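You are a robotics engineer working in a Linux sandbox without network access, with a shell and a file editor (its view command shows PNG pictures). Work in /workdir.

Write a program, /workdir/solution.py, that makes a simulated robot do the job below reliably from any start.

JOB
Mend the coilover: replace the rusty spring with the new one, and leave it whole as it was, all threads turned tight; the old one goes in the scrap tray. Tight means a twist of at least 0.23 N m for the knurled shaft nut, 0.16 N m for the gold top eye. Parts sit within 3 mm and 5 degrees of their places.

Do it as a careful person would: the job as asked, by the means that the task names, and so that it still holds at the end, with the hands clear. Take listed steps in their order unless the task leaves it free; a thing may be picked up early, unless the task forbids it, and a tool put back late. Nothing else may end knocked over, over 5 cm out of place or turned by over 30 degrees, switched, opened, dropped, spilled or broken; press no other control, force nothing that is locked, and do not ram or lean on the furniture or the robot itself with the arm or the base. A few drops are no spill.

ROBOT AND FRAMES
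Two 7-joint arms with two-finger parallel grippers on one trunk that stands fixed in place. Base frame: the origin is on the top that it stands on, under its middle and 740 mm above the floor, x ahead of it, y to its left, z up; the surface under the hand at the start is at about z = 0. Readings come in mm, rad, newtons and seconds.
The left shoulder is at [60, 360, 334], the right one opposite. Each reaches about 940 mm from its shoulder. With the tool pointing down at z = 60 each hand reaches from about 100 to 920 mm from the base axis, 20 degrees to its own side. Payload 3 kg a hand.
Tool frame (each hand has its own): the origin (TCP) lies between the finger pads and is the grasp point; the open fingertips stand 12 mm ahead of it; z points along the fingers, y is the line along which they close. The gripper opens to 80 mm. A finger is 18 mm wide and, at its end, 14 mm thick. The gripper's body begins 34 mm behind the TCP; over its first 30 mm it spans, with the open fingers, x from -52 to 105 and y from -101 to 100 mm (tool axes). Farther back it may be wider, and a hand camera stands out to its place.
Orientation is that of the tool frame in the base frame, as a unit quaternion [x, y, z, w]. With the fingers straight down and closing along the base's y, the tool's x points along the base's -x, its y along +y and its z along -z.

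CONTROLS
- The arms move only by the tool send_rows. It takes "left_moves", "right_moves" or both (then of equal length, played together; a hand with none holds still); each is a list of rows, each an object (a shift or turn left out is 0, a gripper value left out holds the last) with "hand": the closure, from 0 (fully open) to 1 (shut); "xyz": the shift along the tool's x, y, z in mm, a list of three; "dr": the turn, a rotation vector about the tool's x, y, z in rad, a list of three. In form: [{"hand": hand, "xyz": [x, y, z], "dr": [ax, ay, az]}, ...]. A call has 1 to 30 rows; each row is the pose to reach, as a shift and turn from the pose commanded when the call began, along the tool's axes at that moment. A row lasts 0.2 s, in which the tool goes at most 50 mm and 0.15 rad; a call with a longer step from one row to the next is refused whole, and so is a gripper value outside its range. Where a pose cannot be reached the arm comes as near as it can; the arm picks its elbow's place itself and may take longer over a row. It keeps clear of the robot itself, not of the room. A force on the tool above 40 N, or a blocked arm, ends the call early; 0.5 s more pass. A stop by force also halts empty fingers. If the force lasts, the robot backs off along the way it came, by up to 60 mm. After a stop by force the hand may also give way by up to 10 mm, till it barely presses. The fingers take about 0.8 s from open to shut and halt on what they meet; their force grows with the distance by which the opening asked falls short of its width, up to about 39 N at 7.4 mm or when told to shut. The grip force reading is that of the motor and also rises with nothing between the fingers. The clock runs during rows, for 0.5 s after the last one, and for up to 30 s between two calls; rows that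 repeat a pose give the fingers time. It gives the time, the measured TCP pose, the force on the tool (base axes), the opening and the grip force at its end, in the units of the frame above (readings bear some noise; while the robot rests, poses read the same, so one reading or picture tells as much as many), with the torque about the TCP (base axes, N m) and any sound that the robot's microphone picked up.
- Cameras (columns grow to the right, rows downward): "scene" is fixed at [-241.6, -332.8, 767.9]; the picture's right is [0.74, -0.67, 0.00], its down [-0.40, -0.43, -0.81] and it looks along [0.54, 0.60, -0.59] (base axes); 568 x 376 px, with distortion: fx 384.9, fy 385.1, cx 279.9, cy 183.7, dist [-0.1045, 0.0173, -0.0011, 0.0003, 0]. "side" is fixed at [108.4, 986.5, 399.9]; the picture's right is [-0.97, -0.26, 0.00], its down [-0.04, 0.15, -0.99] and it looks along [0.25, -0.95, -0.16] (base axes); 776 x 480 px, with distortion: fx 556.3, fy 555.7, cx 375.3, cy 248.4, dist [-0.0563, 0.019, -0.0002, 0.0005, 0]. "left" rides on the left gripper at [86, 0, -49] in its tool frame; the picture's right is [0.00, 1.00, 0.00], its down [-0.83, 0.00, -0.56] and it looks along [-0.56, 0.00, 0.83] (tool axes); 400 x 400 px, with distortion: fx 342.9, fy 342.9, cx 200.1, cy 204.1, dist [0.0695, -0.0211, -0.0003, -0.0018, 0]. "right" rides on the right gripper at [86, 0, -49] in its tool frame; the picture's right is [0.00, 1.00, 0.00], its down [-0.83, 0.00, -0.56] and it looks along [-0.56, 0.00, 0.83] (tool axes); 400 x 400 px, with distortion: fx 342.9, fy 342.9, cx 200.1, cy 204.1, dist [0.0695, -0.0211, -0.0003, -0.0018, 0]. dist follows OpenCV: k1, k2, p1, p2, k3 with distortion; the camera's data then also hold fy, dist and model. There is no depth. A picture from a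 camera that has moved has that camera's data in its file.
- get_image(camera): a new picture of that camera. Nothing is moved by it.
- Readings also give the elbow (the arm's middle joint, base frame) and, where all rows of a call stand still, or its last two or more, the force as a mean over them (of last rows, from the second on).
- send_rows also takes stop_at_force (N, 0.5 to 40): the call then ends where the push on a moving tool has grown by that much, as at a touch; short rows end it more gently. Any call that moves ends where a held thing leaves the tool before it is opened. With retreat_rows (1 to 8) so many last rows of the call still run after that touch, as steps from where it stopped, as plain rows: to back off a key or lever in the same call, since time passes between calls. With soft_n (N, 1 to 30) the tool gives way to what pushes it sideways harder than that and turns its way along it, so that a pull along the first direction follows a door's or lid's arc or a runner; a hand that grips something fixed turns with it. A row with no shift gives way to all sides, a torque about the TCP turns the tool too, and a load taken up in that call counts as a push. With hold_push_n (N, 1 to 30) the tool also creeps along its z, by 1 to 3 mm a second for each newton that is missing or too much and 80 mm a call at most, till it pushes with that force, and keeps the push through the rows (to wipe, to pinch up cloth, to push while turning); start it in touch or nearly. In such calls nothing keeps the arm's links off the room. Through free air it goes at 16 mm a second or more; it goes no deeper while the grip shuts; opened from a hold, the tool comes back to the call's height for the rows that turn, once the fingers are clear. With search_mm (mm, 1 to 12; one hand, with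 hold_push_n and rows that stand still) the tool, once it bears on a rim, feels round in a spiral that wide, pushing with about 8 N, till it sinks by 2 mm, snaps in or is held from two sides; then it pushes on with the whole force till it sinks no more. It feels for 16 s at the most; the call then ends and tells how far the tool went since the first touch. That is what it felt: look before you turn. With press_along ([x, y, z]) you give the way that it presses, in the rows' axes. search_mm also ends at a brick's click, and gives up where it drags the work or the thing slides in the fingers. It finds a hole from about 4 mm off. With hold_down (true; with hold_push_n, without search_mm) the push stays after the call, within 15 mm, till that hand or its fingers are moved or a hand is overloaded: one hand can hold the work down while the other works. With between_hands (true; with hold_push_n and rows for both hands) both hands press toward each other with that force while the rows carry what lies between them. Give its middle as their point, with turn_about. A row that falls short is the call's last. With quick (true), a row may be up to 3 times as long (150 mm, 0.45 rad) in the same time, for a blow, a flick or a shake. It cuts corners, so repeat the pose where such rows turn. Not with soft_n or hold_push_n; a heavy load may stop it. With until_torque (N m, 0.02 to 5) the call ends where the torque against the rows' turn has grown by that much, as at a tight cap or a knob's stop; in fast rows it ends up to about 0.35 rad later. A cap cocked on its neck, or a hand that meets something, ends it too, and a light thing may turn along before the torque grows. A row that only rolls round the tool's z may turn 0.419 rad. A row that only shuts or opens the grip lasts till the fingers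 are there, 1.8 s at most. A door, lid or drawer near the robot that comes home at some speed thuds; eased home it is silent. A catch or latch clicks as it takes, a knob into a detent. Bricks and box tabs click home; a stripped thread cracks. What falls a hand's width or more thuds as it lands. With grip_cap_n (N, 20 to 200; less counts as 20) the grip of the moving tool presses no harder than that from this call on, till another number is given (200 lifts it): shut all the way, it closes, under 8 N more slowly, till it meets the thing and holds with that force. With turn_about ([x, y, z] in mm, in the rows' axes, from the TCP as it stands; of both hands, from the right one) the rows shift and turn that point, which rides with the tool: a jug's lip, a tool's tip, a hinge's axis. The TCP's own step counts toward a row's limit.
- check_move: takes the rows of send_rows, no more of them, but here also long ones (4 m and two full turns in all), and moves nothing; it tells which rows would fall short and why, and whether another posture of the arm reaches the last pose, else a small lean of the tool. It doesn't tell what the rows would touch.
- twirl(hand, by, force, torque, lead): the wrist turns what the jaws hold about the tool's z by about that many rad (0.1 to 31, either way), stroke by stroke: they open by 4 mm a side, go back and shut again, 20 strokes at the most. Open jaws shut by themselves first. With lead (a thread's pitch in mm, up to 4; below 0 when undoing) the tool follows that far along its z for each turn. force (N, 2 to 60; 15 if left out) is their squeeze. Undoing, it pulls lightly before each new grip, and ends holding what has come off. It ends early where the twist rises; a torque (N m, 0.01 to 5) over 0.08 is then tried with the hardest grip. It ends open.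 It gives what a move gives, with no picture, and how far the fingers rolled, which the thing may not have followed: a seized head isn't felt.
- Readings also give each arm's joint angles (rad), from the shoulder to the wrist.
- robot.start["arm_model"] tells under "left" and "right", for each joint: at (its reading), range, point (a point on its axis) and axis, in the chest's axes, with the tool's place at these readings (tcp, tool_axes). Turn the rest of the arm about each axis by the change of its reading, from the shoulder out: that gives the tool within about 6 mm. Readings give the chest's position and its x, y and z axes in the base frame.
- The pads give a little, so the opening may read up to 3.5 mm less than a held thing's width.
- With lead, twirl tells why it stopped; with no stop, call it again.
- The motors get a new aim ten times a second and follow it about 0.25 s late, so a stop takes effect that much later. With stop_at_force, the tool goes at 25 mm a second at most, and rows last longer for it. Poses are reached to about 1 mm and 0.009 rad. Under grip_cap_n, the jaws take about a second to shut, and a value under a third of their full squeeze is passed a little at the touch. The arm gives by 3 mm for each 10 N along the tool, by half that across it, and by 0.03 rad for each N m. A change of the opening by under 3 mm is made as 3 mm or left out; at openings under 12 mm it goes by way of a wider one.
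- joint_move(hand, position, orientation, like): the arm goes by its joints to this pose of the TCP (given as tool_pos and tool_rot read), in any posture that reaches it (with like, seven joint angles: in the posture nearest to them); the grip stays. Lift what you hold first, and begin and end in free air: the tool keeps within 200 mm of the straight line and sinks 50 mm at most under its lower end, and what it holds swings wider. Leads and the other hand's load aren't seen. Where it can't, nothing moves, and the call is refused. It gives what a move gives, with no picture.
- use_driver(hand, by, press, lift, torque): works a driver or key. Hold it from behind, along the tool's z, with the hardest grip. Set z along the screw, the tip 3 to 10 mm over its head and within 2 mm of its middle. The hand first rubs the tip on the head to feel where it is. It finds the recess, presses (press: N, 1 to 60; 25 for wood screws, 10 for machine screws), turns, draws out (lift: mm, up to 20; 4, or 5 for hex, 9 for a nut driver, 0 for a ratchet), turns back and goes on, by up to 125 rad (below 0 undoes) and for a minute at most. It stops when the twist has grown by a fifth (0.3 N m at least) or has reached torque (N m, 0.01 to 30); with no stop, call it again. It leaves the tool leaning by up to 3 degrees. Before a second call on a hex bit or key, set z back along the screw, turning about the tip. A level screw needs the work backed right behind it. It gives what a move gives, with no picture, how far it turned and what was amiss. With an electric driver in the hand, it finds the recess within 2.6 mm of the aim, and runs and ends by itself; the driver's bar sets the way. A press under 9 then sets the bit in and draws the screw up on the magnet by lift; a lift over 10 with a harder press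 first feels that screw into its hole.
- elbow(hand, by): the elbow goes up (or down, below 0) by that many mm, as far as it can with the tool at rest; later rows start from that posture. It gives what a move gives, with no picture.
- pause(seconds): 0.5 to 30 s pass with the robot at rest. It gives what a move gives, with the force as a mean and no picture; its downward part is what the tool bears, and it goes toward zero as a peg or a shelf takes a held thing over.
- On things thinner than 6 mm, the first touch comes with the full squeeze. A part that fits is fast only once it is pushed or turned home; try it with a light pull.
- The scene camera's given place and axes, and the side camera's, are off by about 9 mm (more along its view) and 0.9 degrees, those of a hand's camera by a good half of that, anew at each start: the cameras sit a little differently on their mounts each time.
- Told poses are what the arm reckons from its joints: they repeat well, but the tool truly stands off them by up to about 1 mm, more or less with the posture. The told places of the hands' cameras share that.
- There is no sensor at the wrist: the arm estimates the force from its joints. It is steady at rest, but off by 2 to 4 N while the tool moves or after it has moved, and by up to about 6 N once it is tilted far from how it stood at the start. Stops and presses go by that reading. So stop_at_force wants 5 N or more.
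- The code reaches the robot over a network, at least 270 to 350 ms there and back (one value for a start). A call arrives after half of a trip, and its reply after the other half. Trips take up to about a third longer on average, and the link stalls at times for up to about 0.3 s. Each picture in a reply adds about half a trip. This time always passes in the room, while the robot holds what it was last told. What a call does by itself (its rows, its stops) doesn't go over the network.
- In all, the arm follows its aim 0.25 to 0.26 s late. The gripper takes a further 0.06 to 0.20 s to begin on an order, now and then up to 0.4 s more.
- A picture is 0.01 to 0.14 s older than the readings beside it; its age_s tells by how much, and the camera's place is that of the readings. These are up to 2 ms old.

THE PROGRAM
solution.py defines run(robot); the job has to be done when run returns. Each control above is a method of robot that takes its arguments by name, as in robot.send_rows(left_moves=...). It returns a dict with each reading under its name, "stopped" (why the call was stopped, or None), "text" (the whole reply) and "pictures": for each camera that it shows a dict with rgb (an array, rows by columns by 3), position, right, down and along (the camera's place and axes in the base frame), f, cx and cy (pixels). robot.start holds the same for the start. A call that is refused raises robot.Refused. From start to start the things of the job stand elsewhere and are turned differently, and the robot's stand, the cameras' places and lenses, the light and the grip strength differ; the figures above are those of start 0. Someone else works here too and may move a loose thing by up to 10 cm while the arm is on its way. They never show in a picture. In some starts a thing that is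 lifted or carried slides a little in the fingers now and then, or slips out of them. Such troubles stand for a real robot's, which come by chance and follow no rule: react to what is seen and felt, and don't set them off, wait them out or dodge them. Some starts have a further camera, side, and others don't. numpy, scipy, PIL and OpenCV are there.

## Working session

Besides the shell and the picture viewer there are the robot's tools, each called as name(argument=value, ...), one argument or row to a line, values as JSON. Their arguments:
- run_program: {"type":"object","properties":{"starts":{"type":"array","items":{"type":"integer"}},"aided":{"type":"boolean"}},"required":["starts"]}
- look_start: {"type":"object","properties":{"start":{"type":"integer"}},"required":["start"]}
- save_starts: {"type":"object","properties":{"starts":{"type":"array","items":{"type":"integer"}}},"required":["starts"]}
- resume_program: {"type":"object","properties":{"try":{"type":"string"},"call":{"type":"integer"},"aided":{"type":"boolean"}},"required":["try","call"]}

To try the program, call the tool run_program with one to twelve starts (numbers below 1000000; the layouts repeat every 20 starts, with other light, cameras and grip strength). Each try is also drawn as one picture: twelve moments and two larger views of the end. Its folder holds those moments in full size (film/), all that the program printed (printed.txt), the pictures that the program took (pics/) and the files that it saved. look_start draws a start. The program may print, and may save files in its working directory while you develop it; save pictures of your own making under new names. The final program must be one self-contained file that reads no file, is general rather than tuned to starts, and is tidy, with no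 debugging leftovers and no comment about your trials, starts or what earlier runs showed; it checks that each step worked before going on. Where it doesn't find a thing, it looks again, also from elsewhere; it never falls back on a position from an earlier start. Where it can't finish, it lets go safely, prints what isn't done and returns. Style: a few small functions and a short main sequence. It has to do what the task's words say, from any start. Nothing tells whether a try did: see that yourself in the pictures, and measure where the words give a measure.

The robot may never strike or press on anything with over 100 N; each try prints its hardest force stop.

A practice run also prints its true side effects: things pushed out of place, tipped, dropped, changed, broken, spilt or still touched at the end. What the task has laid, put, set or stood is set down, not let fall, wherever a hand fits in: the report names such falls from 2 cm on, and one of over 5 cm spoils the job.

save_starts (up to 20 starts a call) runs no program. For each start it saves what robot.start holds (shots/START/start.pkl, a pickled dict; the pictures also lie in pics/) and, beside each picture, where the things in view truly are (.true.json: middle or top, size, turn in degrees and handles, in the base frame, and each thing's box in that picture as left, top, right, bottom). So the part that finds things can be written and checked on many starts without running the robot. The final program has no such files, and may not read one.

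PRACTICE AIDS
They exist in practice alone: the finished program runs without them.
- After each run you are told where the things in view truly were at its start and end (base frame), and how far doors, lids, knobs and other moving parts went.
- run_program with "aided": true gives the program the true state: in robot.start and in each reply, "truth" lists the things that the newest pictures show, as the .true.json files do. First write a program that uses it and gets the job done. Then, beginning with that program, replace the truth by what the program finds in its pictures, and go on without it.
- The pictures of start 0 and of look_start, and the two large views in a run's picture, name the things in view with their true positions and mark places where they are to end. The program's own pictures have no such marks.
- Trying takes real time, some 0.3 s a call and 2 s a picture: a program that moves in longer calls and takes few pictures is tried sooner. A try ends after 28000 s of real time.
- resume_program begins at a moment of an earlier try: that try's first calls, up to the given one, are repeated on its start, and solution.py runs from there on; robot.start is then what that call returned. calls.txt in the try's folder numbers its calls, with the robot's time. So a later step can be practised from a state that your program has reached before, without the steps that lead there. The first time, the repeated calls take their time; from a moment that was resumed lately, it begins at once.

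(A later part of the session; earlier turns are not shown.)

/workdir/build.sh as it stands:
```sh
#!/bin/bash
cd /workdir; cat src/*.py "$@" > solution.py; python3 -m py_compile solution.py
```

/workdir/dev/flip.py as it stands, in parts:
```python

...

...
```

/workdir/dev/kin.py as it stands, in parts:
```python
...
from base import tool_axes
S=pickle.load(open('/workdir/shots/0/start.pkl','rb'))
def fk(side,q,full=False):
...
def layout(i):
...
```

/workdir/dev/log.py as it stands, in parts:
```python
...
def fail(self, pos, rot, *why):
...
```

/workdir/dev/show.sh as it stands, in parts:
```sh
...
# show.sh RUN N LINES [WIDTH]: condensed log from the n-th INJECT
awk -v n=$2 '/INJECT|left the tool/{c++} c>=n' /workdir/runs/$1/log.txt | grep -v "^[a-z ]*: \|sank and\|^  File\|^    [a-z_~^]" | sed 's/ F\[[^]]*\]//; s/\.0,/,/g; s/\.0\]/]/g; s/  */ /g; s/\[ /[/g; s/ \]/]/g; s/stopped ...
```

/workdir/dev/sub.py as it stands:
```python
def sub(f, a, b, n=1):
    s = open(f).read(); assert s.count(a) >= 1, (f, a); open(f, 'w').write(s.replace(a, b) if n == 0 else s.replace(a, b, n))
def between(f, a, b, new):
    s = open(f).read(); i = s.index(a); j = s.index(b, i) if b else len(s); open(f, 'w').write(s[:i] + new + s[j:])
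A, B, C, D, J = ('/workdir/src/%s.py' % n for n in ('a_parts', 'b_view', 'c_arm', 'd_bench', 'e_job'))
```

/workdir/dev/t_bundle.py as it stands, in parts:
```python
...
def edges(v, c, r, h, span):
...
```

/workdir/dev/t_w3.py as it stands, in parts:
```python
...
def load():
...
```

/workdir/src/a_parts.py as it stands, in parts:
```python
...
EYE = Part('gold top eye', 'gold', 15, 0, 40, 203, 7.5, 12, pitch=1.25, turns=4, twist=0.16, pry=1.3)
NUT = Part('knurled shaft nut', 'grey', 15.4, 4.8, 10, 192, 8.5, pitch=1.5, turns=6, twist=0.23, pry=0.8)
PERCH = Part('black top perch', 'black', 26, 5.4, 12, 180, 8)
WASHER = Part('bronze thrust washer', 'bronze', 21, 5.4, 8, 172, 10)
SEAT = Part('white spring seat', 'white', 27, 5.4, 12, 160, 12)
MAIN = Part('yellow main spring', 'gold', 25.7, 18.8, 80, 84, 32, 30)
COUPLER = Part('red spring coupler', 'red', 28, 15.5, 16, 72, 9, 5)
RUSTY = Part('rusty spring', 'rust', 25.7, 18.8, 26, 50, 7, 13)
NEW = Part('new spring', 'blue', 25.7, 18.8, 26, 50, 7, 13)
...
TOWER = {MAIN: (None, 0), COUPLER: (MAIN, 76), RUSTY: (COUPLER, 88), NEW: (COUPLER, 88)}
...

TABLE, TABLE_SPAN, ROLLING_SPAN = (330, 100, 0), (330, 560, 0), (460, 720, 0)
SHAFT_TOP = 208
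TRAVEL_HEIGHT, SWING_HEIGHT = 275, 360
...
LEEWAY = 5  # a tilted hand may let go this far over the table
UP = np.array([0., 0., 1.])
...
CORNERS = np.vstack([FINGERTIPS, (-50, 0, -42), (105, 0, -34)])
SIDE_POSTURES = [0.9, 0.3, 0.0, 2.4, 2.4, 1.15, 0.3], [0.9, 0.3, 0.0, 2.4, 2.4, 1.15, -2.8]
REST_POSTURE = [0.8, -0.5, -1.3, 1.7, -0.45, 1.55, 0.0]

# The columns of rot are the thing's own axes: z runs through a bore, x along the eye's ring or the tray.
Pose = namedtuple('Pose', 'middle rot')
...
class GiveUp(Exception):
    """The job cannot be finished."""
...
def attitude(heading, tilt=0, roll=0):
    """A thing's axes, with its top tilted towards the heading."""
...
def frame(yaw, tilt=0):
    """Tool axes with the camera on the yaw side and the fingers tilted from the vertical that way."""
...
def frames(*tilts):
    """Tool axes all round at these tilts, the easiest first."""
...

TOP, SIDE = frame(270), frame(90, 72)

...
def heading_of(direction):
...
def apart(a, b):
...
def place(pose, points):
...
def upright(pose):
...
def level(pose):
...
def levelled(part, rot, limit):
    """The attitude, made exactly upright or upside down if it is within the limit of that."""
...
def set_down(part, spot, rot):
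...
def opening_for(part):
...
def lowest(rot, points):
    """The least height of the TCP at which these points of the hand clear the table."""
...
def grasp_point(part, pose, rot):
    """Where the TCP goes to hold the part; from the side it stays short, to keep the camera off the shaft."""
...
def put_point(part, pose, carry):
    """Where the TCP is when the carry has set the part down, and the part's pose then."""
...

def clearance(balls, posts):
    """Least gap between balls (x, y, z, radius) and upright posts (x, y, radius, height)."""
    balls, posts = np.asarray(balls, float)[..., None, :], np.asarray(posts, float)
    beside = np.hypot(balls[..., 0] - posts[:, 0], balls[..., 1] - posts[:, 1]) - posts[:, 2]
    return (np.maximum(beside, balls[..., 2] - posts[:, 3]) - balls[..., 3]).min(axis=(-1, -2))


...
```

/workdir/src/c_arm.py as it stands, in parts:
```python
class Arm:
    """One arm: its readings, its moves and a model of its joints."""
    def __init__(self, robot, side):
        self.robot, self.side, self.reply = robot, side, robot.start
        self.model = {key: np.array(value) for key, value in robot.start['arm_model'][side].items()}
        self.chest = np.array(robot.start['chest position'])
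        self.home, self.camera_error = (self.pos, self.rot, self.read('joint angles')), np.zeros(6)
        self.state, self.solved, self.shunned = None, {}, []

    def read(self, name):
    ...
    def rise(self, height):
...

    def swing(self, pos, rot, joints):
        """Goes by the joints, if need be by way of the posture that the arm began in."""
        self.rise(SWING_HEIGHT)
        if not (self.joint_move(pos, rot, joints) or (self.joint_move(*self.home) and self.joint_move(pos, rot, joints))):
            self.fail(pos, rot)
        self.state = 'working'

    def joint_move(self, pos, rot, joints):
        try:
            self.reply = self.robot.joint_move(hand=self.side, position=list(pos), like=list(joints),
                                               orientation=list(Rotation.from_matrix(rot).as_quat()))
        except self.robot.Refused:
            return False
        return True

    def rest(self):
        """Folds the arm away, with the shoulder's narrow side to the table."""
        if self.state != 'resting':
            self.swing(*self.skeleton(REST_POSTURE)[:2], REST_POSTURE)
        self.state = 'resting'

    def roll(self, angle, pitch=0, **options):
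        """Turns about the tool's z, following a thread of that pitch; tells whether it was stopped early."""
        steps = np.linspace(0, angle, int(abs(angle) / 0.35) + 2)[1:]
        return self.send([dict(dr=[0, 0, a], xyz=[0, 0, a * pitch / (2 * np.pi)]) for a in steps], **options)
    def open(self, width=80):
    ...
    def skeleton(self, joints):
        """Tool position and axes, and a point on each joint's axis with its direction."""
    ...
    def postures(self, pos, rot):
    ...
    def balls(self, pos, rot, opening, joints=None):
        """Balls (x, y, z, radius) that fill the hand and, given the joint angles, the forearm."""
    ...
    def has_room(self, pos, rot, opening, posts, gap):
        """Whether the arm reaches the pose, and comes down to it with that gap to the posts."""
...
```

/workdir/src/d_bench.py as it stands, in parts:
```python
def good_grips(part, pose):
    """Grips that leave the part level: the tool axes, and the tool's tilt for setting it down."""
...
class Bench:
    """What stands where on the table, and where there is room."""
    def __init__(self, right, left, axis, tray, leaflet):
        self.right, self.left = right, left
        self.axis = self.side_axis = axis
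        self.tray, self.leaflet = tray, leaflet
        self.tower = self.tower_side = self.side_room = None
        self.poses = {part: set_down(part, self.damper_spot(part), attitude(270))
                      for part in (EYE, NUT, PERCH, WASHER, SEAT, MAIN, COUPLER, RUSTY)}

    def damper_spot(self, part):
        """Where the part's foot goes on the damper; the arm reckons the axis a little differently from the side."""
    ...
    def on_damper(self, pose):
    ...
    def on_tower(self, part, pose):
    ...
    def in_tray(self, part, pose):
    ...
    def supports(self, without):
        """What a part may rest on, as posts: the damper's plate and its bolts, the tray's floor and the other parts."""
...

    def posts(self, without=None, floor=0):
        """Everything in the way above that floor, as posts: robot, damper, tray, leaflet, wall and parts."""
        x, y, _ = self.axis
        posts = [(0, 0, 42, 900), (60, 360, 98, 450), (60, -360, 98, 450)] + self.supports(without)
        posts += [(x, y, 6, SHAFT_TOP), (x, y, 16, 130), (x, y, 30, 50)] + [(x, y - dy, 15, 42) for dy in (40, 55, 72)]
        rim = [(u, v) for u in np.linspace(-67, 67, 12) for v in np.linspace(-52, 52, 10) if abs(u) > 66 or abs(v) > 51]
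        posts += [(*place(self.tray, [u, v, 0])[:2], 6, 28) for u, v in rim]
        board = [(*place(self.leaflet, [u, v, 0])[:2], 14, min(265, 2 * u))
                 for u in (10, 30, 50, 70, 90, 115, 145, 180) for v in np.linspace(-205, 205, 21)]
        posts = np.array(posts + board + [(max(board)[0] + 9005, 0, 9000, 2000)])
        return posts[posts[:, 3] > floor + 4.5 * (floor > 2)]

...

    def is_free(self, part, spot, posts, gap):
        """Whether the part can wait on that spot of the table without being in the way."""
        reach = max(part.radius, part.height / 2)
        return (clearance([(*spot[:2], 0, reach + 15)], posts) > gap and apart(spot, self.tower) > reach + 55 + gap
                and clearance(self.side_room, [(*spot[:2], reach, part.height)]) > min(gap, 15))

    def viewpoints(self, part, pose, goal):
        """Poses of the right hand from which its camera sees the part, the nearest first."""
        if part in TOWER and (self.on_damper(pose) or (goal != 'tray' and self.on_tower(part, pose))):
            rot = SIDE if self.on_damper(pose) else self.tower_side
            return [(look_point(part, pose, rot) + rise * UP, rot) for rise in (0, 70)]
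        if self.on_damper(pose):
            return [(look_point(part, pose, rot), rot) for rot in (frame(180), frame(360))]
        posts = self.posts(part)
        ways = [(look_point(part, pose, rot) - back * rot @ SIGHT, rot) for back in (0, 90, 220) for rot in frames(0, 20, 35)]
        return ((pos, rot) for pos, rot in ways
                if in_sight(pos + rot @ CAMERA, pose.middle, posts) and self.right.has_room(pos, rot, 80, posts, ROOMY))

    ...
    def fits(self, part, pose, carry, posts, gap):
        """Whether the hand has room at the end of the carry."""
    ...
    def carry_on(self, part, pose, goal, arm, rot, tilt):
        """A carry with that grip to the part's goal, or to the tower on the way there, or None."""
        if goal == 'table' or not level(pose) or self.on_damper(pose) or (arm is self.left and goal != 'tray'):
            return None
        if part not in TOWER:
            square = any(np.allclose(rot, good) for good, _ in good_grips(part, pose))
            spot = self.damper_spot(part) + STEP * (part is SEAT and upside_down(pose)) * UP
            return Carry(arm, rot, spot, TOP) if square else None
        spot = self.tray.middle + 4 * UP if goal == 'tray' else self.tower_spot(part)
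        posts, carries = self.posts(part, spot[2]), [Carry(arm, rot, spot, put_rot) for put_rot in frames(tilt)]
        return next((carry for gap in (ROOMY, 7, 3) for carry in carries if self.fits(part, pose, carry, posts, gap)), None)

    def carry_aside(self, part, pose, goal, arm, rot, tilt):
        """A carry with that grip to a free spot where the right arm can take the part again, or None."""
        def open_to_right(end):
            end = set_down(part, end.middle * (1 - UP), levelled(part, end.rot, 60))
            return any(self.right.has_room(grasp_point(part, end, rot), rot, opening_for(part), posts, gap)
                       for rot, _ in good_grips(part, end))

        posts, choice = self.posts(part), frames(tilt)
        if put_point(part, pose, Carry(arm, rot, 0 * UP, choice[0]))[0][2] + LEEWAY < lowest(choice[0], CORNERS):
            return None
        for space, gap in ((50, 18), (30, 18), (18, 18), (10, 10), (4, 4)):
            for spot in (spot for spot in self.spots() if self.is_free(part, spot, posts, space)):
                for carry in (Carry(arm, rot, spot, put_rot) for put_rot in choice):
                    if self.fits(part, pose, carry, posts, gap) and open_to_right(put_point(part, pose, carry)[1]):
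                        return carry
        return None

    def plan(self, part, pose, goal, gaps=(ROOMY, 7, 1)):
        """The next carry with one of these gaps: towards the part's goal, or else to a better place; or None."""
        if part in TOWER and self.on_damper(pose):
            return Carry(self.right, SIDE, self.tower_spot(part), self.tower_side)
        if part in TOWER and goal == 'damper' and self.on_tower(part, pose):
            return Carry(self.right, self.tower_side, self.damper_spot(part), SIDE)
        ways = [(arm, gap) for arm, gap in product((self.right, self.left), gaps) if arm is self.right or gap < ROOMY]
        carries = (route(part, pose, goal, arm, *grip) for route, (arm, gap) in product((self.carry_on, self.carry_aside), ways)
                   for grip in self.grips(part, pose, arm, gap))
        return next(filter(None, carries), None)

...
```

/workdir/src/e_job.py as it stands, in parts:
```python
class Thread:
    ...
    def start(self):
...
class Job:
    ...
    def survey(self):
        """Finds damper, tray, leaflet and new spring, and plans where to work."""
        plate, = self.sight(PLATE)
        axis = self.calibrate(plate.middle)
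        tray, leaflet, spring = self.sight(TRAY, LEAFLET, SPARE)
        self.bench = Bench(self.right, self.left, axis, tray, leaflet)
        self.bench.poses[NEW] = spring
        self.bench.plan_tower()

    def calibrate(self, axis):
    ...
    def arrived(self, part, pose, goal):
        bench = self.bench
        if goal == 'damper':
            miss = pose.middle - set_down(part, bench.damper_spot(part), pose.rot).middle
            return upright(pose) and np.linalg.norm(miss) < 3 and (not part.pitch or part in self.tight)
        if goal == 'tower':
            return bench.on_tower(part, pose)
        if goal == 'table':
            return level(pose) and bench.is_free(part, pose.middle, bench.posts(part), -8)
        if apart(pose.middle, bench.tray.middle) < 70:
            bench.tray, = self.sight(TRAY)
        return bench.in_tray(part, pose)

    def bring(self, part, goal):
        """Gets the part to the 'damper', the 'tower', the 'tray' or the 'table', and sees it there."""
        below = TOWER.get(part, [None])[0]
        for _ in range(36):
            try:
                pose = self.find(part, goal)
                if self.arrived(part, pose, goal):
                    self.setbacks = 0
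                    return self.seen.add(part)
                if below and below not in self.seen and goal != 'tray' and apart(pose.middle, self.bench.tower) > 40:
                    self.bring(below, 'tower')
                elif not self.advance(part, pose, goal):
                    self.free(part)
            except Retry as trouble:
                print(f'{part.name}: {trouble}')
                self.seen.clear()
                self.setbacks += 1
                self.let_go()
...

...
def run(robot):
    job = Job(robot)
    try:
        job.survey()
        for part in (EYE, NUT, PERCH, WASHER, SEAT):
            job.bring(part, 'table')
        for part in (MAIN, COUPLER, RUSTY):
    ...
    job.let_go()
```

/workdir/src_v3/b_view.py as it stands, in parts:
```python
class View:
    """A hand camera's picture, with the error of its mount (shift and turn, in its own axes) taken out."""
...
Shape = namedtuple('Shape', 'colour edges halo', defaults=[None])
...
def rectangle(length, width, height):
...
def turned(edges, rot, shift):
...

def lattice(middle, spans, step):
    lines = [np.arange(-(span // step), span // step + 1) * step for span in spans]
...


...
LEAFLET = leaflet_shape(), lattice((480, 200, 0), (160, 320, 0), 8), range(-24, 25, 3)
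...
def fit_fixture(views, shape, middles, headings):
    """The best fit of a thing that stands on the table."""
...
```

```bash
cd /workdir/dev && cat > t_w4.py <<'EOF'
from t_w3 import *
from multiprocessing import Pool
def shape2(fronts, mores, length=200):
    slope = attitude(0, -63)
    edges, *halos = (turned(rectangle(length + more, 420 + more, 0)[9:], slope, length / 2 * slope[:, 0]) for more in (0,) + mores)
    halos = [np.vstack([h[:9], h[18:]])[:, 0] for h in halos] + [edges[9:18, 0] - (d, 0, 0) for d in fronts]
    return Shape('paper', edges, np.vstack(halos))
VAR = {'old': LEAFLET[0], 'f4,9': shape2((4, 9), (40, 170, 240)), 'f3,6,9,12': shape2((3, 6, 9, 12), (40, 170, 240)), 'f3,6,9+12': shape2((3, 6, 9), (12, 40, 170, 240))}
def work(a):
    r, (P, T) = a
    V = [View(*p) for p in P]; t = T['leaflet']; h = attitude(t['yaw'] + 90); c = np.r_[t['centre'][:2], 0]; o = r
    for n, sh in VAR.items():
        f = fit_fixture(V, sh, *LEAFLET[1:]); e = (f.pose.middle - (c - 86 * h[:, 0])) @ h
        o += ' | %.2f %3d %3d %2d' % (f.score, e[0], e[1], (heading_of(f.pose.rot[:, 0]) - t['yaw'] - 90))
    return o
if __name__ == '__main__':
    D = {k: v for k, v in load().items() if k[:3] in ('034', '040', '039') and 'leaflet' in v[1]}
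    print(os.cpu_count())
    with Pool(4) as p: print('\n'.join(p.map(work, D.items())))
EOF
OMP_NUM_THREADS=1 python3 t_w4.py
```

```text
2
034_start204 | 0.58  -2  -1 -1 | 0.58  -2  -1 -1 | 0.58  -2  -1 -1 | 0.58  -2  -1 -1
034_start205 | 0.60   0   0  1 | 0.60   0   0  1 | 0.60   0   0  1 | 0.60   0   0  1
034_start207 | 0.61  -2  -1  0 | 0.61  -2  -1  0 | 0.61  -2  -1  0 | 0.61  -2  -1  0
034_start209 | 0.67  -1  -3  0 | 0.67  -1  -3  0 | 0.67  -1  -3  0 | 0.67  -1  -3  0
034_start210 | 0.60  -6   1  1 | 0.60  -6   1  1 | 0.60  -6   1  1 | 0.56  -6   0  1
034_start216 | 0.33   6   4  1 | 0.34  -2   3  0 | 0.34  -2   3  0 | 0.34  -2   3  0
039_start202 | 0.72  -4  -2  0 | 0.72  -4  -2  0 | 0.72  -4  -2  0 | 0.72  -4  -2  0
039_start206 | 0.47   4   0 -2 | 0.44   3   0 -2 | 0.43   3   0 -2 | 0.42  -2   0  0
039_start208 | 0.36  12   2  2 | 0.32  11   2  2 | 0.31  10   2  2 | 0.29  10   2  1
039_start211 | 0.66   0   1 -1 | 0.66   0   1 -1 | 0.66   0   1 -1 | 0.66   0   1 -1
039_start213 | 0.47  13   2  0 | 0.41   0   0  3 | 0.41   0   0  3 | 0.40   0   0  3
039_start214 | 0.77  -2  -4  0 | 0.77  -2  -4  0 | 0.77  -2  -4  0 | 0.77  -2  -4  0
040_start221 | 0.66   0   4  0 | 0.66   0   4  0 | 0.66   0   4  0 | 0.66   0   4  0
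040_start222 | 0.66  -8   0 -1 | 0.67  -8   0 -1 | 0.67  -9  -1  0 | 0.67  -9  -1  0
040_start223 | 0.64  -4   3  0 | 0.64  -4   3  0 | 0.64  -4   3  0 | 0.64  -4   3  0
040_start229 | 0.64  -1  -1  0 | 0.64  -1  -1  0 | 0.64  -1  -1  0 | 0.64  -1  -1  0
040_start232 | 0.44  -1   0  0 | 0.44  -1   0  0 | 0.44  -1   0  0 | 0.44   0   0  0
040_start233 | 0.47   3   2 -1 | 0.48   2   0  0 | 0.48   2   0  0 | 0.48   2   0  0
040_start234 | 0.57  -1   3  0 | 0.57  -1   3  0 | 0.57  -1   3  0 | 0.57  -1   3  0
040_start235 | 0.57  18   2 -5 | 0.61   0   0  0 | 0.61   0   0  0 | 0.61   0   0  0
040_start236 | 0.40  -4   3  0 | 0.40  -4   2  0 | 0.40  -4   3  0 | 0.40  -6   3  0
040_start237 | 0.45   5   0  0 | 0.40   0   0  0 | 0.43   5   0  0 | 0.41   5   0  0
040_start238 | 0.76   0   2  0 | 0.76   0   2  0 | 0.76   0   2  0 | 0.76   0   2  0
040_start239 | 0.50  -2   1  0 | 0.49  -2   1  0 | 0.50  -2   1  0 | 0.47  -2   1  0
```

```bash
cd /workdir && c() { grep -v "sank and\|^  File\|^    [a-z_~^]" | sed 's/ F\[[^]]*\]//; s/\.0,/,/g; s/\.0\]/]/g; s/  */ /g; s/\[ /[/g; s/ \]/]/g; s/stopped in row//' | cut -c1-${1:-190}; }; for s in 232 233; do echo "== $s"; grep -B6 -A2 -m1 "BAD" runs/040_start$s/log.txt | c 200; done; for s in 237 239; do echo "== $s"; grep "BAD" runs/040_start$s/log.txt | c; done; echo; grep -h "STOP\|JOINT True" runs/040_start{222,223,232,236}/log.txt | c 230 | grep -v blocked | head; grep -n -B2 -A3 "joint_move" runs/040_start223/calls.txt | awk -F: '$1>0' | grep -A3 -B3 "98[5-9]\|99[0-9]\." | cut -c1-250 | head -20
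```

```text
== 232
look main t592 r90/72 0.68 [316.6 17.6 124.] tilt 0 err [-1.4 -2.4 0.] tt 0 
 plan main tower () r90/72 > [480 -20 0] 90/72
 pick t610 r90/72 [317. 11.8 294.1] w52.1 [([318, 19, 264], -90, 0)]
 STOP t613 [476.9 -23.4 297.6]  5 (right hand): the held thing left the tool; the commanded pose is now the measured one ['heard: thud']
 put RAISED it slipped out of the fingers t613 r90/72 [476.9 -23.4 297.6] w0.0 [([645, -15, 47], -84, 29)]
yellow main spring: it slipped out of the fingers
look main t623 r90/72 0.02 [499.2 -0.2 90.2] tilt 14 err [-117.8 96.8 64.2] tt 90 BAD
Traceback (most recent call last):
== 233
 put t384 r225/0 [259.5 -79.8 14.6] w29.2 [([260, -80, 5], -135, 0)]
look nut t403 r150/0 0.64 [259.1 -79.5 5.] tilt 0 err [-0.9 0.5 0.] tt 0 
look perch t419 r0/0 0.70 [367.3 20.2 186.] tilt 0 err [-0.7 0.2 0.] tt 0 
 plan perch table () r270/0 > [360 260 0] 270/0
 pick t437 r270/0 [367.7 19. 238.7] w51.3 [([368, 20, 231], -90, 0)]
 put t445 r270/0 [360.8 259.6 13.8] w51.3 [([360, 260, 6], -90, 0)]
look perch t458 r60/0 0.27 [359.6 260.6 6.] tilt 0 err [-61.4 43.6 0.] tt 0 BAD
Traceback (most recent call last):
== 237
look washer t525 r60/0 0.61 [350. 244.6 9.1] tilt 0 err [-1. 5.6 5.1] tt 0 BAD
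look rusty t739 r90/72 0.56 [217.1 101. 101.] tilt 0 err [-0.9 -3. 0.] tt 0 BAD
== 239
look main t610 r90/72 0.76 [421. 60.9 40.] tilt 0 err [1. -3.1 -0.] tt 0 BAD
look rusty t657 r90/72 0.41 [269.3 66.9 63.] tilt 0 err [1.3 -3.1 0.] tt 0 BAD
look rusty t687 r90/72 0.58 [422.5 59.7 101.] tilt 0 err [0.5 -4.3 0.] tt 0 BAD
look new t949 r90/72 0.53 [269.3 66.4 63.] tilt 0 err [1.3 -3.6 0.] tt 0 BAD
look main t1019 r90/72 0.76 [424.7 61. 40.] tilt 0 err [0.7 -3. -0.] tt 0 BAD
look main t1050 r90/72 0.70 [268.8 66.8 124.] tilt 0 err [0.8 -3.2 0.] tt 0 BAD

 STOP t464 [541.1 -219.5 14.]  8 (right hand): the force on the tool passed its limit at 40 N (the readings are from after the []
 JOINT True [436.5 755.7 496.8] 207/-2 from 40/39 stopped (left hand): the force on the tool passed its limit at 227 N (the readin
 STOP t1300 [560. -321.2 19.7]  1 (right hand): the force on the tool passed its limit at 40 N (the readings are from after the []
 STOP t1613 [491.1 -246. 278.4] ['heard: thud']
 STOP t393 [439.2 -140.8 12.3]  1 (right hand): the force on the tool passed its limit at 40 N (the readings are from after the []
 STOP t613 [476.9 -23.4 297.6]  5 (right hand): the held thing left the tool; the commanded pose is now the measured one ['heard: thud']
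 JOINT True [436.5 755.9 496.6] 207/-2 from 24/47 stopped (left hand): the force on the tool passed its limit at 62 N (the reading
 JOINT True [470.2 -377.2 360.] 30/35 from 264/-10 stopped (right hand): the force on the tool passed its limit at 40 N (the readin
476-476 975.8 s send_rows
477:477 980.1 s joint_move
478-478 982.7 s send_rows
479-479 985.3 s send_rows
480-480 986.7 s send_rows
481-481 989.6 s send_rows
482:482 991.5 s joint_move
483-483 993.0 s send_rows
484-484 994.6 s send_rows
485:485 1000.4 s joint_move
486-486 1002.8 s send_rows
487-487 1003.0 s get_image
```

```bash
cd /workdir/dev && cat > t_lay.py <<'EOF'
from t_plan import *
for i in range(20):
    T = layout(i); ax = np.array(T['gold top eye']['centre'][:2]); lf = T.get('leaflet', dict(centre=[np.nan] * 2, yaw=0))
    n = T['new spring']['centre'][:2] - ax
    print(i, ax, 'tray', T['scrap']['top'][:2] - ax, round(T['scrap']['yaw']), 'leaf', lf['centre'][:2] - ax, round(lf['yaw']), 'back', round(lf['centre'][0] + 96 + 210 * abs(np.cos(np.radians(lf['yaw']))), 0), 'new', n, round(np.hypot(*n)))
EOF
python3 t_lay.py; grep -h -A0 "truly, at the start" /workdir/runs/*/report.txt 2>/dev/null | head -1; ls /workdir/runs/040_start223
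```

```text
0 [318. 170.] tray [   4. -210.] -92 leaf [nan nan] 0 back nan new [-120.    7.] 120
1 [268.  70.] tray [  21. -272.] -112 leaf [nan nan] 0 back nan new [-135.  -29.] 138
2 [368. -30.] tray [  20. -204.] -95 leaf [256. 138.] -85 back 738.0 new [ 38. 306.] 308
3 [268. 170.] tray [ 189. -191.] -118 leaf [278. 218.] -95 back 660.0 new [-48. 137.] 145
4 [368.  70.] tray [ 101. -328.] -65 leaf [207. 280.] -103 back 718.0 new [ -8. 220.] 220
5 [368. 120.] tray [  70. -238.] -54 leaf [178. 280.] -90 back 642.0 new [-39. 135.] 141
6 [318. 170.] tray [ -47. -266.] -82 leaf [nan nan] 0 back nan new [-25. 162.] 164
7 [368. 220.] tray [  61. -296.] -118 leaf [206.  57.] -76 back 721.0 new [-48. 203.] 209
8 [318. 120.] tray [ 196. -248.] -92 leaf [189. 199.] -98 back 632.0 new [-34. 104.] 109
9 [318.  70.] tray [  31. -292.] -51 leaf [nan nan] 0 back nan new [-90. -21.] 92
10 [268. 120.] tray [ -17. -357.] -104 leaf [269. 202.] -86 back 648.0 new [-107.   97.] 144
11 [368. 120.] tray [  -5. -241.] -114 leaf [186.  93.] -81 back 683.0 new [-86. 218.] 234
12 [318.  20.] tray [ -35. -184.] -90 leaf [228. 248.] -92 back 649.0 new [-72. 129.] 148
13 [368.  20.] tray [  25. -206.] -90 leaf [213. 162.] -88 back 684.0 new [-25. 116.] 119
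14 [268.  20.] tray [ 175. -302.] -106 leaf [224.  64.] -78 back 632.0 new [-73. 133.] 152
15 [318.  70.] tray [  89. -237.] -123 leaf [283. 207.] -97 back 723.0 new [-107.   65.] 125
16 [218.  70.] tray [  43. -212.] -67 leaf [286. 187.] -96 back 622.0 new [-149.  100.] 179
17 [368.  70.] tray [  81. -282.] -72 leaf [165. 175.] -83 back 655.0 new [-38. 106.] 113
18 [368.  70.] tray [ 117. -282.] -107 leaf [nan nan] 0 back nan new [ 42. 122.] 129
19 [268.  70.] tray [ -55. -251.] -69 leaf [259. 291.] -102 back 667.0 new [ -8. 123.] 123
calls.txt
film
film.png
log.txt
looks.pkl
pics
printed.txt
solution.py
```

```bash
cd /workdir && cat > /tmp/e.py <<'EOF'
exec(open('dev/sub.py').read())
# leaflet
between(B, "    edges, *halos =", "def lattice(", '''    edges, *wider = (turned(rectangle(200, 420 + more, 0)[9:], slope, 100 * slope[:, 0]) for more in (0, 40, 170, 240))
    beside, before = [np.r_[board[:9], board[18:]] for board in wider], [edges[9:18] - (gap, 0, 0) for gap in (4, 9)]
    return Shape('paper', edges, np.vstack(beside + before)[:, 0])


''')
sub(A, "(460, 720, 0)", "(440, 640, 0)")
# swings
sub(A, "REST_POSTURE = [0.8, -0.5, -1.3, 1.7, -0.45, 1.55, 0.0]", "REST_POSTURE = [0.8, -0.5, -1.3, 1.7, -0.45, 1.55, 0.0]\nDRAWN_IN_POSTURE = [0.0, -0.7, 0.0, 2.4, 0.0, 1.44, 0.0]")
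sub(A, "TOP, SIDE = frame(270), frame(90, 72)", "TOP, SIDES = frame(270), [frame(yaw, 72) for yaw in (90, 105, 75, 120, 60)]")
sub(C, '''        self.home, self.camera_error = (self.pos, self.rot, self.read('joint angles')), np.zeros(6)
''', '''        self.camera_error, self.fixtures = np.zeros(6), [wall_at(620)]
''')
between(C, "    def swing(", "    def rest(", '''    def swing(self, pos, rot, joints):
        """Goes by the joints, if need be by way of a posture close to the robot."""
        self.rise(SWING_HEIGHT)
        drawn_in = *self.skeleton(DRAWN_IN_POSTURE)[:2], DRAWN_IN_POSTURE
        if not (self.joint_move(pos, rot, joints) or (self.joint_move(*drawn_in) and self.joint_move(pos, rot, joints))):
            self.fail(pos, rot)
        self.state = 'working'

    def sweeps_clear(self, start, end):
        """Whether the arm keeps off the fixtures on its way from one posture to the other."""
        gaps = [clearance(self.balls(*self.skeleton(joints)[:2], 80, joints), self.fixtures) for joints in np.linspace(start, end, 15)]
        return min(gaps) > min(12, gaps[0], gaps[-1]) - 4

    def joint_move(self, pos, rot, joints):
        if not self.sweeps_clear(self.read('joint angles'), joints):
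            return False
        try:
            self.reply = self.robot.joint_move(hand=self.side, position=list(pos), like=list(joints),
                                               orientation=list(Rotation.from_matrix(rot).as_quat()))
        except self.robot.Refused:
            return False
        return not self.reply['stopped']

''')
sub(A, "def clearance(balls, posts):", '''def wall_at(x):
    """A wall across the back of the table, as a very wide post."""
    return x + 9000, 0, 9000, 2000


def clearance(balls, posts):''')
# bench
sub(D, "        self.tower = self.tower_side = self.side_room = None\n", "        self.tower = self.tower_side = self.damper_side = self.side_room = None\n")
between(D, "    def posts(self", "    def is_free(", '''    def fixtures(self):
        """The tall things, as posts: the damper, the leaflet and the wall that it stands before."""
        board = [(*place(self.leaflet, [u, v, 0])[:2], 14, min(265, 2 * u))
                 for u in (10, 30, 50, 70, 90, 115, 145, 180) for v in np.linspace(-205, 205, 21)]
        return board + [wall_at(max(board)[0] + 8), (*self.axis[:2], 6, SHAFT_TOP)]

    def posts(self, without=None, floor=0):
        """Everything in the way above that floor, as posts."""
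        x, y, _ = self.axis
        robot = [(0, 0, 42, 900), (60, 360, 98, 450), (60, -360, 98, 450)]
        damper = [(x, y, 16, 130), (x, y, 30, 50)] + [(x, y - dy, 15, 42) for dy in (40, 55, 72)]
        rim = [(*place(self.tray, [u, v, 0])[:2], 6, 28)
               for u in np.linspace(-67, 67, 12) for v in np.linspace(-52, 52, 10) if abs(u) > 66 or abs(v) > 51]
        posts = np.array(robot + damper + rim + self.fixtures() + self.supports(without))
        return posts[posts[:, 3] > floor + 4.5 * (floor > 2)]

    def spots(self, *places):
        """Spots of the table in front of the robot, the nearest to the damper and those places first."""
        spots = lattice((360, -40, 0), (200, 340, 0), 20)
        return sorted(spots, key=lambda spot: sum(apart(spot, place) for place in (self.axis, *places)))

    def plan_tower(self):
        """Picks the tower's spot, open from the side and from above, and the sides to work from there and at the damper."""
        def side_poses(spot, rot):
            return [(point(MAIN, set_down(MAIN, spot, np.eye(3)), rot), rot) for point in (grasp_point, look_point)]

        def open_sides(spot, posts):
            return (rot for rot in SIDES if all(arm.has_room(*pose, 80, posts, gap) for pose in side_poses(spot, rot)))

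        def room(spot, rot):
            return np.vstack([arm.balls(pos, rot, 80, arm.postures(pos, rot)[1]) for pos, rot in side_poses(spot, rot)])

        arm, posts = self.right, self.posts(NEW)
        around = np.array([post for post in posts if apart(post, self.axis) > 75])
        for gap, spare in product((20, 12, 4), (125, 0)):
            for self.damper_side in islice(open_sides(self.axis, around), 2):
                at_damper = room(self.axis, self.damper_side)
                for self.tower in self.spots():
                    if (apart(self.tower, self.poses[NEW].middle) < spare or apart(self.tower, self.tray.middle) < 105 + gap
                            or clearance([(*self.tower[:2], 0, 60)], posts) < 0
                            or clearance(at_damper, [(*self.tower[:2], 28, 115)]) < gap
                            or not any(arm.has_room(self.tower + 95 * UP, rot, 80, posts, gap) for rot in frames(0))):
                        continue
                    for self.tower_side in open_sides(self.tower, posts):
                        self.side_room = np.vstack([at_damper, room(self.tower, self.tower_side)])
                        return
        raise GiveUp('there is no room to stand the main spring')

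''')
sub(D, "rot = SIDE if self.on_damper(pose)", "rot = self.damper_side if self.on_damper(pose)")
sub(D, "Carry(self.right, SIDE, self", "Carry(self.right, self.damper_side, self")
sub(D, "self.damper_spot(part), SIDE)", "self.damper_spot(part), self.damper_side)")
sub(D, "or (arm is self.left and goal != 'tray'):", "or arm is self.left:")
between(D, '''        def open_to_right(end):''', "    def plan(self", '''        posts, choice = self.posts(part), frames(tilt)
        if put_point(part, pose, Carry(arm, rot, 0 * UP, choice[0]))[0][2] + LEEWAY < lowest(choice[0], CORNERS):
            return None
        spots = [spot for spot in self.spots(pose.middle) if arm is self.right or spot[1] > -200]
        for gap in (20, 12, 4):
            for spot in (spot for spot in spots if self.is_free(part, spot, posts, gap)):
                for carry in (Carry(arm, rot, spot, put_rot) for put_rot in choice):
                    settled = set_down(part, spot, levelled(part, put_point(part, pose, carry)[1].rot, 60))
                    if self.fits(part, pose, carry, posts, gap) and self.at_hand(part, settled, posts, gap):
                        return carry
        return None

''')
sub(D, "    def viewpoints(", '''    def at_hand(self, part, pose, posts, gap):
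        """Whether the right arm has a good grip for the part there."""
        return any(self.right.has_room(grasp_point(part, pose, rot), rot, opening_for(part), posts, gap)
                   for rot, _ in good_grips(part, pose))

    def viewpoints(''')
sub(J, "            return level(pose) and bench.is_free(part, pose.middle, bench.posts(part), -8)\n",
"""            posts = bench.posts(part)
            return level(pose) and bench.is_free(part, pose.middle, posts, -8) and bench.at_hand(part, pose, posts, 1)
""")
sub(J, "        below = TOWER.get(part, [None])[0]\n", "        below = TOWER[part][0] if part in TOWER and goal in ('tower', 'damper') else None\n")
sub(J, " and goal != 'tray' and apart(pose.middle, self.bench.tower)", " and apart(pose.middle, self.bench.tower)")
sub(J, "for part in (EYE, NUT, PERCH, WASHER, SEAT):\n            job.bring(part, 'table')", "for part in (NEW, EYE, NUT, PERCH, WASHER, SEAT):\n            job.bring(part, 'table')")
sub(J, "        self.bench.poses[NEW] = spring\n", "        self.bench.poses[NEW] = spring\n        self.right.fixtures = self.left.fixtures = self.bench.fixtures()\n")
EOF
python3 /tmp/e.py && ./build.sh && grep -n "SIDE\b" src/* dev/log.py dev/flip.py; cd dev; cat > t_plan.py <<'EOF'
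from tv import *
np.set_printoptions(precision=0)
class Rb: pass
START = pickle.load(open('/workdir/shots/0/start.pkl', 'rb'))
def make(ax, tray, tyaw, leaf, lyaw, new):
    r = Rb(); r.start = START; h = attitude(lyaw + 90)
    R, L = Arm(r, 'right'), Arm(r, 'left'); b = Bench(R, L, np.r_[ax, 0], Pose(np.r_[tray, 0], attitude(tyaw)), Pose(np.r_[leaf, 0] - 86 * h[:, 0], h))
    b.poses[NEW] = Pose(np.r_[new, 13], np.eye(3)); R.fixtures = L.fixtures = b.fixtures()
    return b, R, L
LEAF = {0: ([600, 330], -90), 1: ([510, 125], -80), 6: ([570, 300], -90), 9: ([544, 363], -83), 18: ([642, 110], -99)}
def bench(i):
    if i >= 20:
        g = np.random.default_rng(i); ax = np.array([g.choice([218, 268, 318, 368], p=[.1, .25, .25, .4]), g.choice([-30, 20, 70, 120, 170, 220], p=[.1, .15, .35, .2, .12, .08])], float)
        while True:
            a, d = np.radians(g.uniform(70, 200)), g.choice([g.uniform(92, 180), g.uniform(92, 310)]); new = ax + d * np.array([np.cos(a), np.sin(a)])
            leaf, ly = ax + (g.uniform(165, 290), g.uniform(55, 295)), g.uniform(-104, -76); tray = ax + (g.uniform(-60, 200), g.uniform(-360, -184))
            out = make(ax, tray, g.uniform(-125, -50), leaf, ly, new); b = out[0]
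            if 620 < leaf[0] + 96 + 210 * abs(np.cos(np.radians(ly))) and clearance([(*new, 0, 26)], b.posts(NEW)) > 12 and apart(tray, (60, -360)) > 215 and tray[1] > -300 and new[0] > 60: return out
    T = layout(i); lf = T.get('leaflet') or dict(centre=LEAF[i][0], yaw=LEAF[i][1])
    return make(np.array(T['gold top eye']['centre'][:2]), T['scrap']['top'][:2], T['scrap']['yaw'], lf['centre'][:2], lf['yaw'], T['new spring']['centre'][:2])
def desc(rot): return '%d/%d' % (round(np.degrees(np.arctan2(-rot[0, 1], rot[1, 1])) + 180) % 360, round(np.degrees(np.arctan2(rot[2, 0], -rot[2, 2]))))
def sim(b, R, L, p, goal):
    out = ''
    for k in range(6):
        pose = b.poses[p]; po = b.posts(p)
        if {'table': lambda: level(pose) and b.is_free(p, pose.middle, po, -8) and b.at_hand(p, pose, po, 1), 'tower': lambda: b.on_tower(p, pose), 'tray': lambda: b.in_tray(p, pose), 'damper': lambda: b.on_damper(pose) and upright(pose)}[goal](): return out
        c = b.plan(p, pose, goal)
        if not c: raise GiveUp('none for %s %s' % (p.name, goal))
        pos, end = put_point(p, pose, c)
        b.poses[p] = set_down(p, c.spot, levelled(p, end.rot, 60)); out += f' {c.arm.side[0]}{desc(c.rot)}>{desc(c.put_rot)}'
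    return out + ' LOOP'
STEPS = [(p, 'table') for p in (NEW, EYE, NUT, PERCH, WASHER, SEAT)] + [(p, 'tower') for p in (MAIN, COUPLER, RUSTY)] + [(RUSTY, 'tray')] + [(p, 'damper') for p in (NEW, COUPLER, MAIN, SEAT, WASHER, PERCH, NUT, EYE)]
def work(i):
    t = time.time(); b, R, L = bench(i)
    try:
        b.plan_tower(); out = [sim(b, R, L, p, g) for p, g in STEPS]
        return f'{i} {b.axis[:2]} {desc(b.damper_side)[:-3]} tower {b.tower[:2]} {desc(b.tower_side)[:-3]} | {out[0]} | {out[9]} | {out[10].rsplit(" ", 1)[0]} | carries {"".join(out).count(">")} %.0fs' % (time.time() - t)
    except GiveUp as e: return f'{i} {b.axis[:2]} {e}'
if __name__ == '__main__':
    from multiprocessing import Pool
    with Pool(2) as p:
        for o in p.imap(work, range(int(sys.argv[1]), int(sys.argv[2]))): print(o, flush=True)
EOF
export OMP_NUM_THREADS=1; python3 -c "
from t_plan import *
b,R,L=bench(0); print(R.skeleton(DRAWN_IN_POSTURE)[0], L.skeleton(DRAWN_IN_POSTURE)[0])"; time python3 t_plan.py 0 20; python3 t_w4.py | cut -c1-34 | tr '\n' ';'
```

```text
[ 399. -360.  454.] [399. 360. 454.]
0 [318. 170.] 90 tower [480  60] 120 |  |  r255/0>210/0 |  r30/0>255/0 | carries 18 2s
1 [268.  70.] 90 tower [ 440 -160] 105 |  |  r180/20>195/20 |  r240/0>255/0 | carries 18 12s
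2 [368. -30.] 90 tower [220  80] 90 |  |  r270/0>210/0 |  r270/0>270/0 | carries 18 12s
3 [268. 170.] 90 tower [ 420 -160] 90 |  l210/50>60/50 |  r270/0>300/0 |  r240/0>270/0 | carries 19 15s
4 [368.  70.] 90 tower [220 100] 90 |  |  r270/0>240/0 |  r270/0>270/0 | carries 18 1s
5 [368. 120.] 90 tower [220 120] 90 |  r270/20>270/20 |  r270/0>180/0 |  r285/0>270/0 | carries 19 2s
6 [318. 170.] 90 tower [180 160] 90 |  r0/20>195/20 |  r270/0>225/0 |  r330/0>270/0 | carries 19 3s
7 [368. 220.] 90 tower [220 220] 90 |  r30/20>0/20 |  r285/0>300/0 |  r0/0>285/0 | carries 19 4s
8 [318. 120.] 90 tower [180 120] 90 |  r315/20>90/20 |  r270/0>210/0 |  r300/0>270/0 | carries 19 3s
9 [318.  70.] 90 tower [460  60] 90 |  |  r270/20>255/20 |  r195/0>270/0 | carries 18 3s
10 [268. 120.] 90 tower [420  60] 90 |  |  r180/35>195/35 |  r285/0>255/0 | carries 18 5s
11 [368. 120.] 75 tower [220 140] 90 |  |  r270/0>300/0 |  r270/0>270/0 | carries 18 1s
12 [318.  20.] 90 tower [460 -20] 90 |  |  r0/20>150/20 |  r270/0>270/0 | carries 18 2s
13 [368.  20.] 90 tower [200  60] 105 |  r270/20>270/20 |  r270/0>210/0 |  r195/0>270/0 | carries 19 13s
14 [268.  20.] 105 tower [ 540 -380] 75 |  |  r210/0>15/0 |  r270/0>210/0 | carries 18 31s
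15 [318.  70.] 90 tower [ 560 -140] 105 |  |  r270/0>300/0 |  r285/0>270/0 | carries 18 9s
16 [218.  70.] 105 tower [400 -20] 120 |  l30/50>255/50 |  r0/20>240/20 |  r225/0>255/0 | carries 19 20s
17 [368.  70.] 75 tower [220 100] 90 |  r270/20>270/20 |  r270/0>225/0 |  r285/0>270/0 | carries 19 2s
18 [368.  70.] 90 tower [220 100] 90 |  r300/35>270/35 |  r270/0>315/0 |  r210/0>270/0 | carries 19 9s
19 [268.  70.] 90 tower [420  60] 90 |  r270/35>180/35 |  r150/35>225/35 |  r330/0>270/0 | carries 19 5s
2;034_start204 | 0.56  -2  -1  0 | 0;034_start205 | 0.60   0   0  1 | 0;034_start207 | 0.61  -2  -1  0 | 0;034_start209 | 0.67  -1  -3  0 | 0;034_start210 | 0.60  -6   1  1 | 0;034_start216 | 0.34  -2   3  0 | 0;039_start202 | 0.72  -4  -2  0 | 0;039_start206 | 0.44   3   0 -2 | 0;039_start208 | 0.32  11   2  2 | 0;039_start211 | 0.66   0   1 -1 | 0;039_start213 | 0.40   0   0  3 | 0;039_start214 | 0.77  -2  -4  0 | 0;040_start221 | 0.66   0   4  0 | 0;040_start222 | 0.67  -8   0 -1 | 0;040_start223 | 0.64  -4   3  0 | 0;040_start229 | 0.64  -1  -1  0 | 0;040_start232 | 0.44  -1   0  0 | 0;040_start233 | 0.48   2   0  0 | 0;040_start234 | 0.57  -1   3  0 | 0;040_start235 | 0.61   0   0  0 | 0;040_start236 | 0.41  -6   3  0 | 0;040_start237 | 0.40   0   0  0 | 0;040_start238 | 0.76   0   2  0 | 0;040_start239 | 0.48  -2   0  0 | 0;
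real	1m19.194s
user	2m32.054s
sys	0m0.079s
```

```bash
cd /workdir && cat > /tmp/e.py <<'EOF'
exec(open('dev/sub.py').read())
sub(J, """            posts = bench.posts(part)
            return level(pose) and bench.is_free(part, pose.middle, posts, -8) and bench.at_hand(part, pose, posts, 1)
""", "            return level(pose) and bench.is_free(part, pose.middle, bench.posts(part), -8)\n")
sub(D, "islice(open_sides(self.axis, around), 2)", "islice(open_sides(self.axis, around), 1)")
sub('dev/t_plan.py', " and b.at_hand(p, pose, po, 1)", "")
EOF
python3 /tmp/e.py; cd dev; export OMP_NUM_THREADS=1; time python3 t_plan.py 0 70
```

```text
0 [318. 170.] 90 tower [480  60] 120 |  |  r255/0>210/0 |  r30/0>255/0 | carries 18 2s
1 [268.  70.] 90 tower [ 440 -160] 105 |  |  r180/20>195/20 |  r240/0>255/0 | carries 18 11s
2 [368. -30.] 90 tower [220  80] 90 |  |  r270/0>210/0 |  r270/0>270/0 | carries 18 11s
3 [268. 170.] 90 tower [ 420 -160] 90 |  |  r270/0>300/0 |  r330/0>270/0 | carries 18 5s
4 [368.  70.] 90 tower [220 100] 90 |  |  r270/0>240/0 |  r270/0>270/0 | carries 18 1s
5 [368. 120.] 90 tower [220 120] 90 |  |  r270/0>180/0 |  r270/0>270/0 | carries 18 0s
6 [318. 170.] 90 tower [180 160] 90 |  |  r270/0>225/0 |  r30/20>270/20 | carries 18 1s
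7 [368. 220.] 90 tower [220 220] 90 |  |  r285/0>300/0 |  r90/20>210/20 | carries 18 1s
8 [318. 120.] 90 tower [180 120] 90 |  |  r270/0>210/0 |  r255/20>270/20 | carries 18 0s
9 [318.  70.] 90 tower [460  60] 90 |  |  r270/20>255/20 |  r195/0>270/0 | carries 18 2s
10 [268. 120.] 90 tower [420  60] 90 |  |  r180/35>195/35 |  r285/0>255/0 | carries 18 4s
11 [368. 120.] 75 tower [220 140] 90 |  |  r270/0>300/0 |  r270/0>270/0 | carries 18 1s
12 [318.  20.] 90 tower [460 -20] 90 |  |  r0/20>150/20 |  r270/0>270/0 | carries 18 1s
13 [368.  20.] 90 tower [200  60] 105 |  |  r270/0>210/0 |  r255/20>270/20 | carries 18 6s
14 [268.  20.] 105 tower [ 540 -380] 75 |  |  r210/0>15/0 |  r270/0>210/0 | carries 18 26s
15 [318.  70.] 90 tower [ 560 -140] 105 |  |  r270/0>300/0 |  r285/0>270/0 | carries 18 7s
16 [218.  70.] 105 tower [400 -20] 120 |  |  r0/20>240/20 |  l120/50>165/50 r195/50>0/50 | carries 19 11s
17 [368.  70.] 75 tower [220 100] 90 |  |  r270/0>225/0 |  r270/20>270/20 | carries 18 0s
18 [368.  70.] 90 tower [220 100] 90 |  |  r270/0>315/0 |  r285/35>270/35 | carries 18 1s
19 [268.  70.] 90 tower [420  60] 90 |  |  r150/35>225/35 |  r270/20>255/20 | carries 18 1s
20 [268.  70.] 90 tower [420 -40] 90 |  |  r255/0>300/0 |  r255/20>0/20 | carries 18 14s
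21 [368. 120.] 90 tower [200  60] 105 |  |  r270/0>225/0 |  r135/20>270/20 | carries 18 1s
22 [318.  20.] 90 tower [460   0] 90 |  |  r255/0>300/0 |  r270/20>345/20 | carries 18 5s
23 [368. 120.] 75 tower [220 140] 90 |  |  r270/0>315/0 |  r0/20>270/20 | carries 18 0s
24 [268.  70.] 90 tower [ 540 -220] 90 |  |  r270/0>150/0 |  r135/50>300/50 | carries 18 21s
25 [268. -30.] 105 tower [ 440 -220] 120 |  |  r90/35>225/35 |  r225/20>255/20 | carries 18 4s
26 [318.  20.] 90 tower [ 460 -160] 120 |  |  r180/20>195/20 |  r270/20>240/20 | carries 18 6s
27 [368.  70.] there is no room to stand the main spring
28 [368. 170.] 90 tower [520 160] 90 |  |  r270/0>240/0 |  r195/0>270/0 | carries 18 1s
29 [218.  70.] 105 tower [ 380 -100] 120 |  |  r270/20>225/20 |  r300/0>270/0 | carries 18 5s
30 [268.  70.] none for new spring damper
31 [368. -30.] 90 tower [240 160] 90 |  |  r270/0>255/0 |  r270/0>270/0 | carries 18 12s
32 [268.  70.] 90 tower [420  60] 90 |  |  r270/20>210/20 |  r270/20>270/20 | carries 18 6s
33 [318.  70.] 90 tower [480 -20] 90 |  |  r255/0>300/0 |  r225/0>255/0 | carries 18 4s
34 [218. 170.] none for new spring damper
35 [268.  70.] 90 tower [420  40] 90 |  |  r270/35>195/35 |  r180/20>270/20 | carries 18 11s
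36 [268.  70.] 90 tower [420  40] 90 |  |  r15/35>210/35 |  r225/0>270/0 | carries 18 4s
37 [368. 120.] 90 tower [240 120] 90 |  |  r300/0>225/0 |  r300/20>270/20 | carries 18 1s
38 [318.  20.] 90 tower [ 480 -120] 105 |  |  r0/20>210/20 |  r255/0>270/0 | carries 18 5s
39 [318.  70.] 90 tower [ 500 -280] 90 |  |  r270/0>225/0 |  r300/20>270/20 | carries 18 7s
40 [368. 120.] 90 tower [200 220] 90 |  |  r285/0>300/0 |  r210/0>285/0 | carries 18 3s
41 [368. 120.] 90 tower [220 120] 90 |  |  r270/0>240/0 |  r0/20>270/20 | carries 18 0s
42 [368.  70.] 90 tower [520  40] 90 |  |  r255/0>240/0 |  r315/0>255/0 | carries 18 1s
43 [368. -30.] 90 tower [220  80] 90 |  |  r270/0>240/0 |  r270/0>270/0 | carries 18 14s
44 [268.  70.] 90 tower [ 520 -340] 90 |  |  r270/0>15/0 |  r210/20>270/20 | carries 18 11s
45 [318.  70.] 90 tower [ 560 -260] 90 |  |  r270/0>240/0 |  r225/0>270/0 | carries 18 9s
46 [368. -30.] 90 tower [220 100] 90 |  |  r270/0>210/0 |  r270/0>270/0 | carries 18 10s
47 [368. 120.] 90 tower [200 100] 105 |  |  r270/0>225/0 |  r285/0>270/0 | carries 18 2s
48 [318.  70.] 90 tower [480 -40] 90 |  |  r0/20>180/20 |  r165/35>330/35 | carries 18 4s
49 [318.  70.] 90 tower [180 100] 90 |  |  r270/20>225/20 |  r315/0>270/0 | carries 18 5s
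50 [368. 170.] 90 tower [220 140] 105 |  |  r270/0>210/0 |  r315/0>270/0 | carries 18 1s
51 [368.  70.] 105 tower [220 100] 90 |  |  r270/0>240/0 |  r270/0>270/0 | carries 18 2s
52 [368.  70.] 75 tower [220 100] 90 |  |  r270/0>210/0 |  r15/20>270/20 | carries 18 1s
53 [218. 120.] 90 tower [380  80] 90 |  |  r270/0>210/0 |  l90/50>60/50 r315/0>270/0 | carries 19 22s
54 [268.  70.] 90 tower [ 480 -340] 90 |  |  r270/0>225/0 |  r270/20>270/20 | carries 18 10s
55 [368. 170.] 90 tower [220 160] 90 |  |  r270/0>225/0 |  r285/20>270/20 | carries 18 0s
56 [368. -30.] 90 tower [220 100] 90 |  |  r270/0>315/0 |  r195/0>270/0 | carries 18 11s
57 [368.  70.] 90 tower [520   0] 90 |  |  r270/0>210/0 |  r225/0>270/0 | carries 18 1s
58 [268. 170.] 90 tower [420 160] 90 |  |  r270/0>210/0 |  r180/20>255/20 | carries 18 1s
59 [318. 170.] there is no room to stand the main spring
60 [268. -30.] 105 tower [440 -40] 90 |  |  r90/35>180/35 |  r270/0>270/0 | carries 18 6s
61 [318. 120.] 90 tower [460 120] 90 |  |  r270/0>225/0 |  r135/20>255/20 | carries 18 2s
62 [368. 120.] 90 tower [520 100] 90 |  |  r255/0>300/0 |  r180/20>255/20 | carries 18 3s
63 [318. 220.] 90 tower [160 160] 105 |  |  r270/0>210/0 |  r0/20>210/20 | carries 18 1s
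64 [368.  70.] 90 tower [220 100] 90 |  |  r270/20>225/20 |  r0/20>270/20 | carries 18 3s
65 [218.  70.] none for new spring damper
66 [368. 120.] 75 tower [220 140] 90 |  |  r270/0>210/0 |  r0/20>270/20 | carries 18 0s
67 [318.  20.] 90 tower [ 480 -120] 90 |  |  r0/20>225/20 |  r255/0>255/0 | carries 18 6s
68 [318. 170.] there is no room to stand the main spring
69 [318.  70.] 75 tower [ 480 -280] 90 |  |  r270/0>225/0 |  r180/20>270/20 | carries 18 9s
real	3m6.014s
user	6m1.020s
sys	0m0.137s
```

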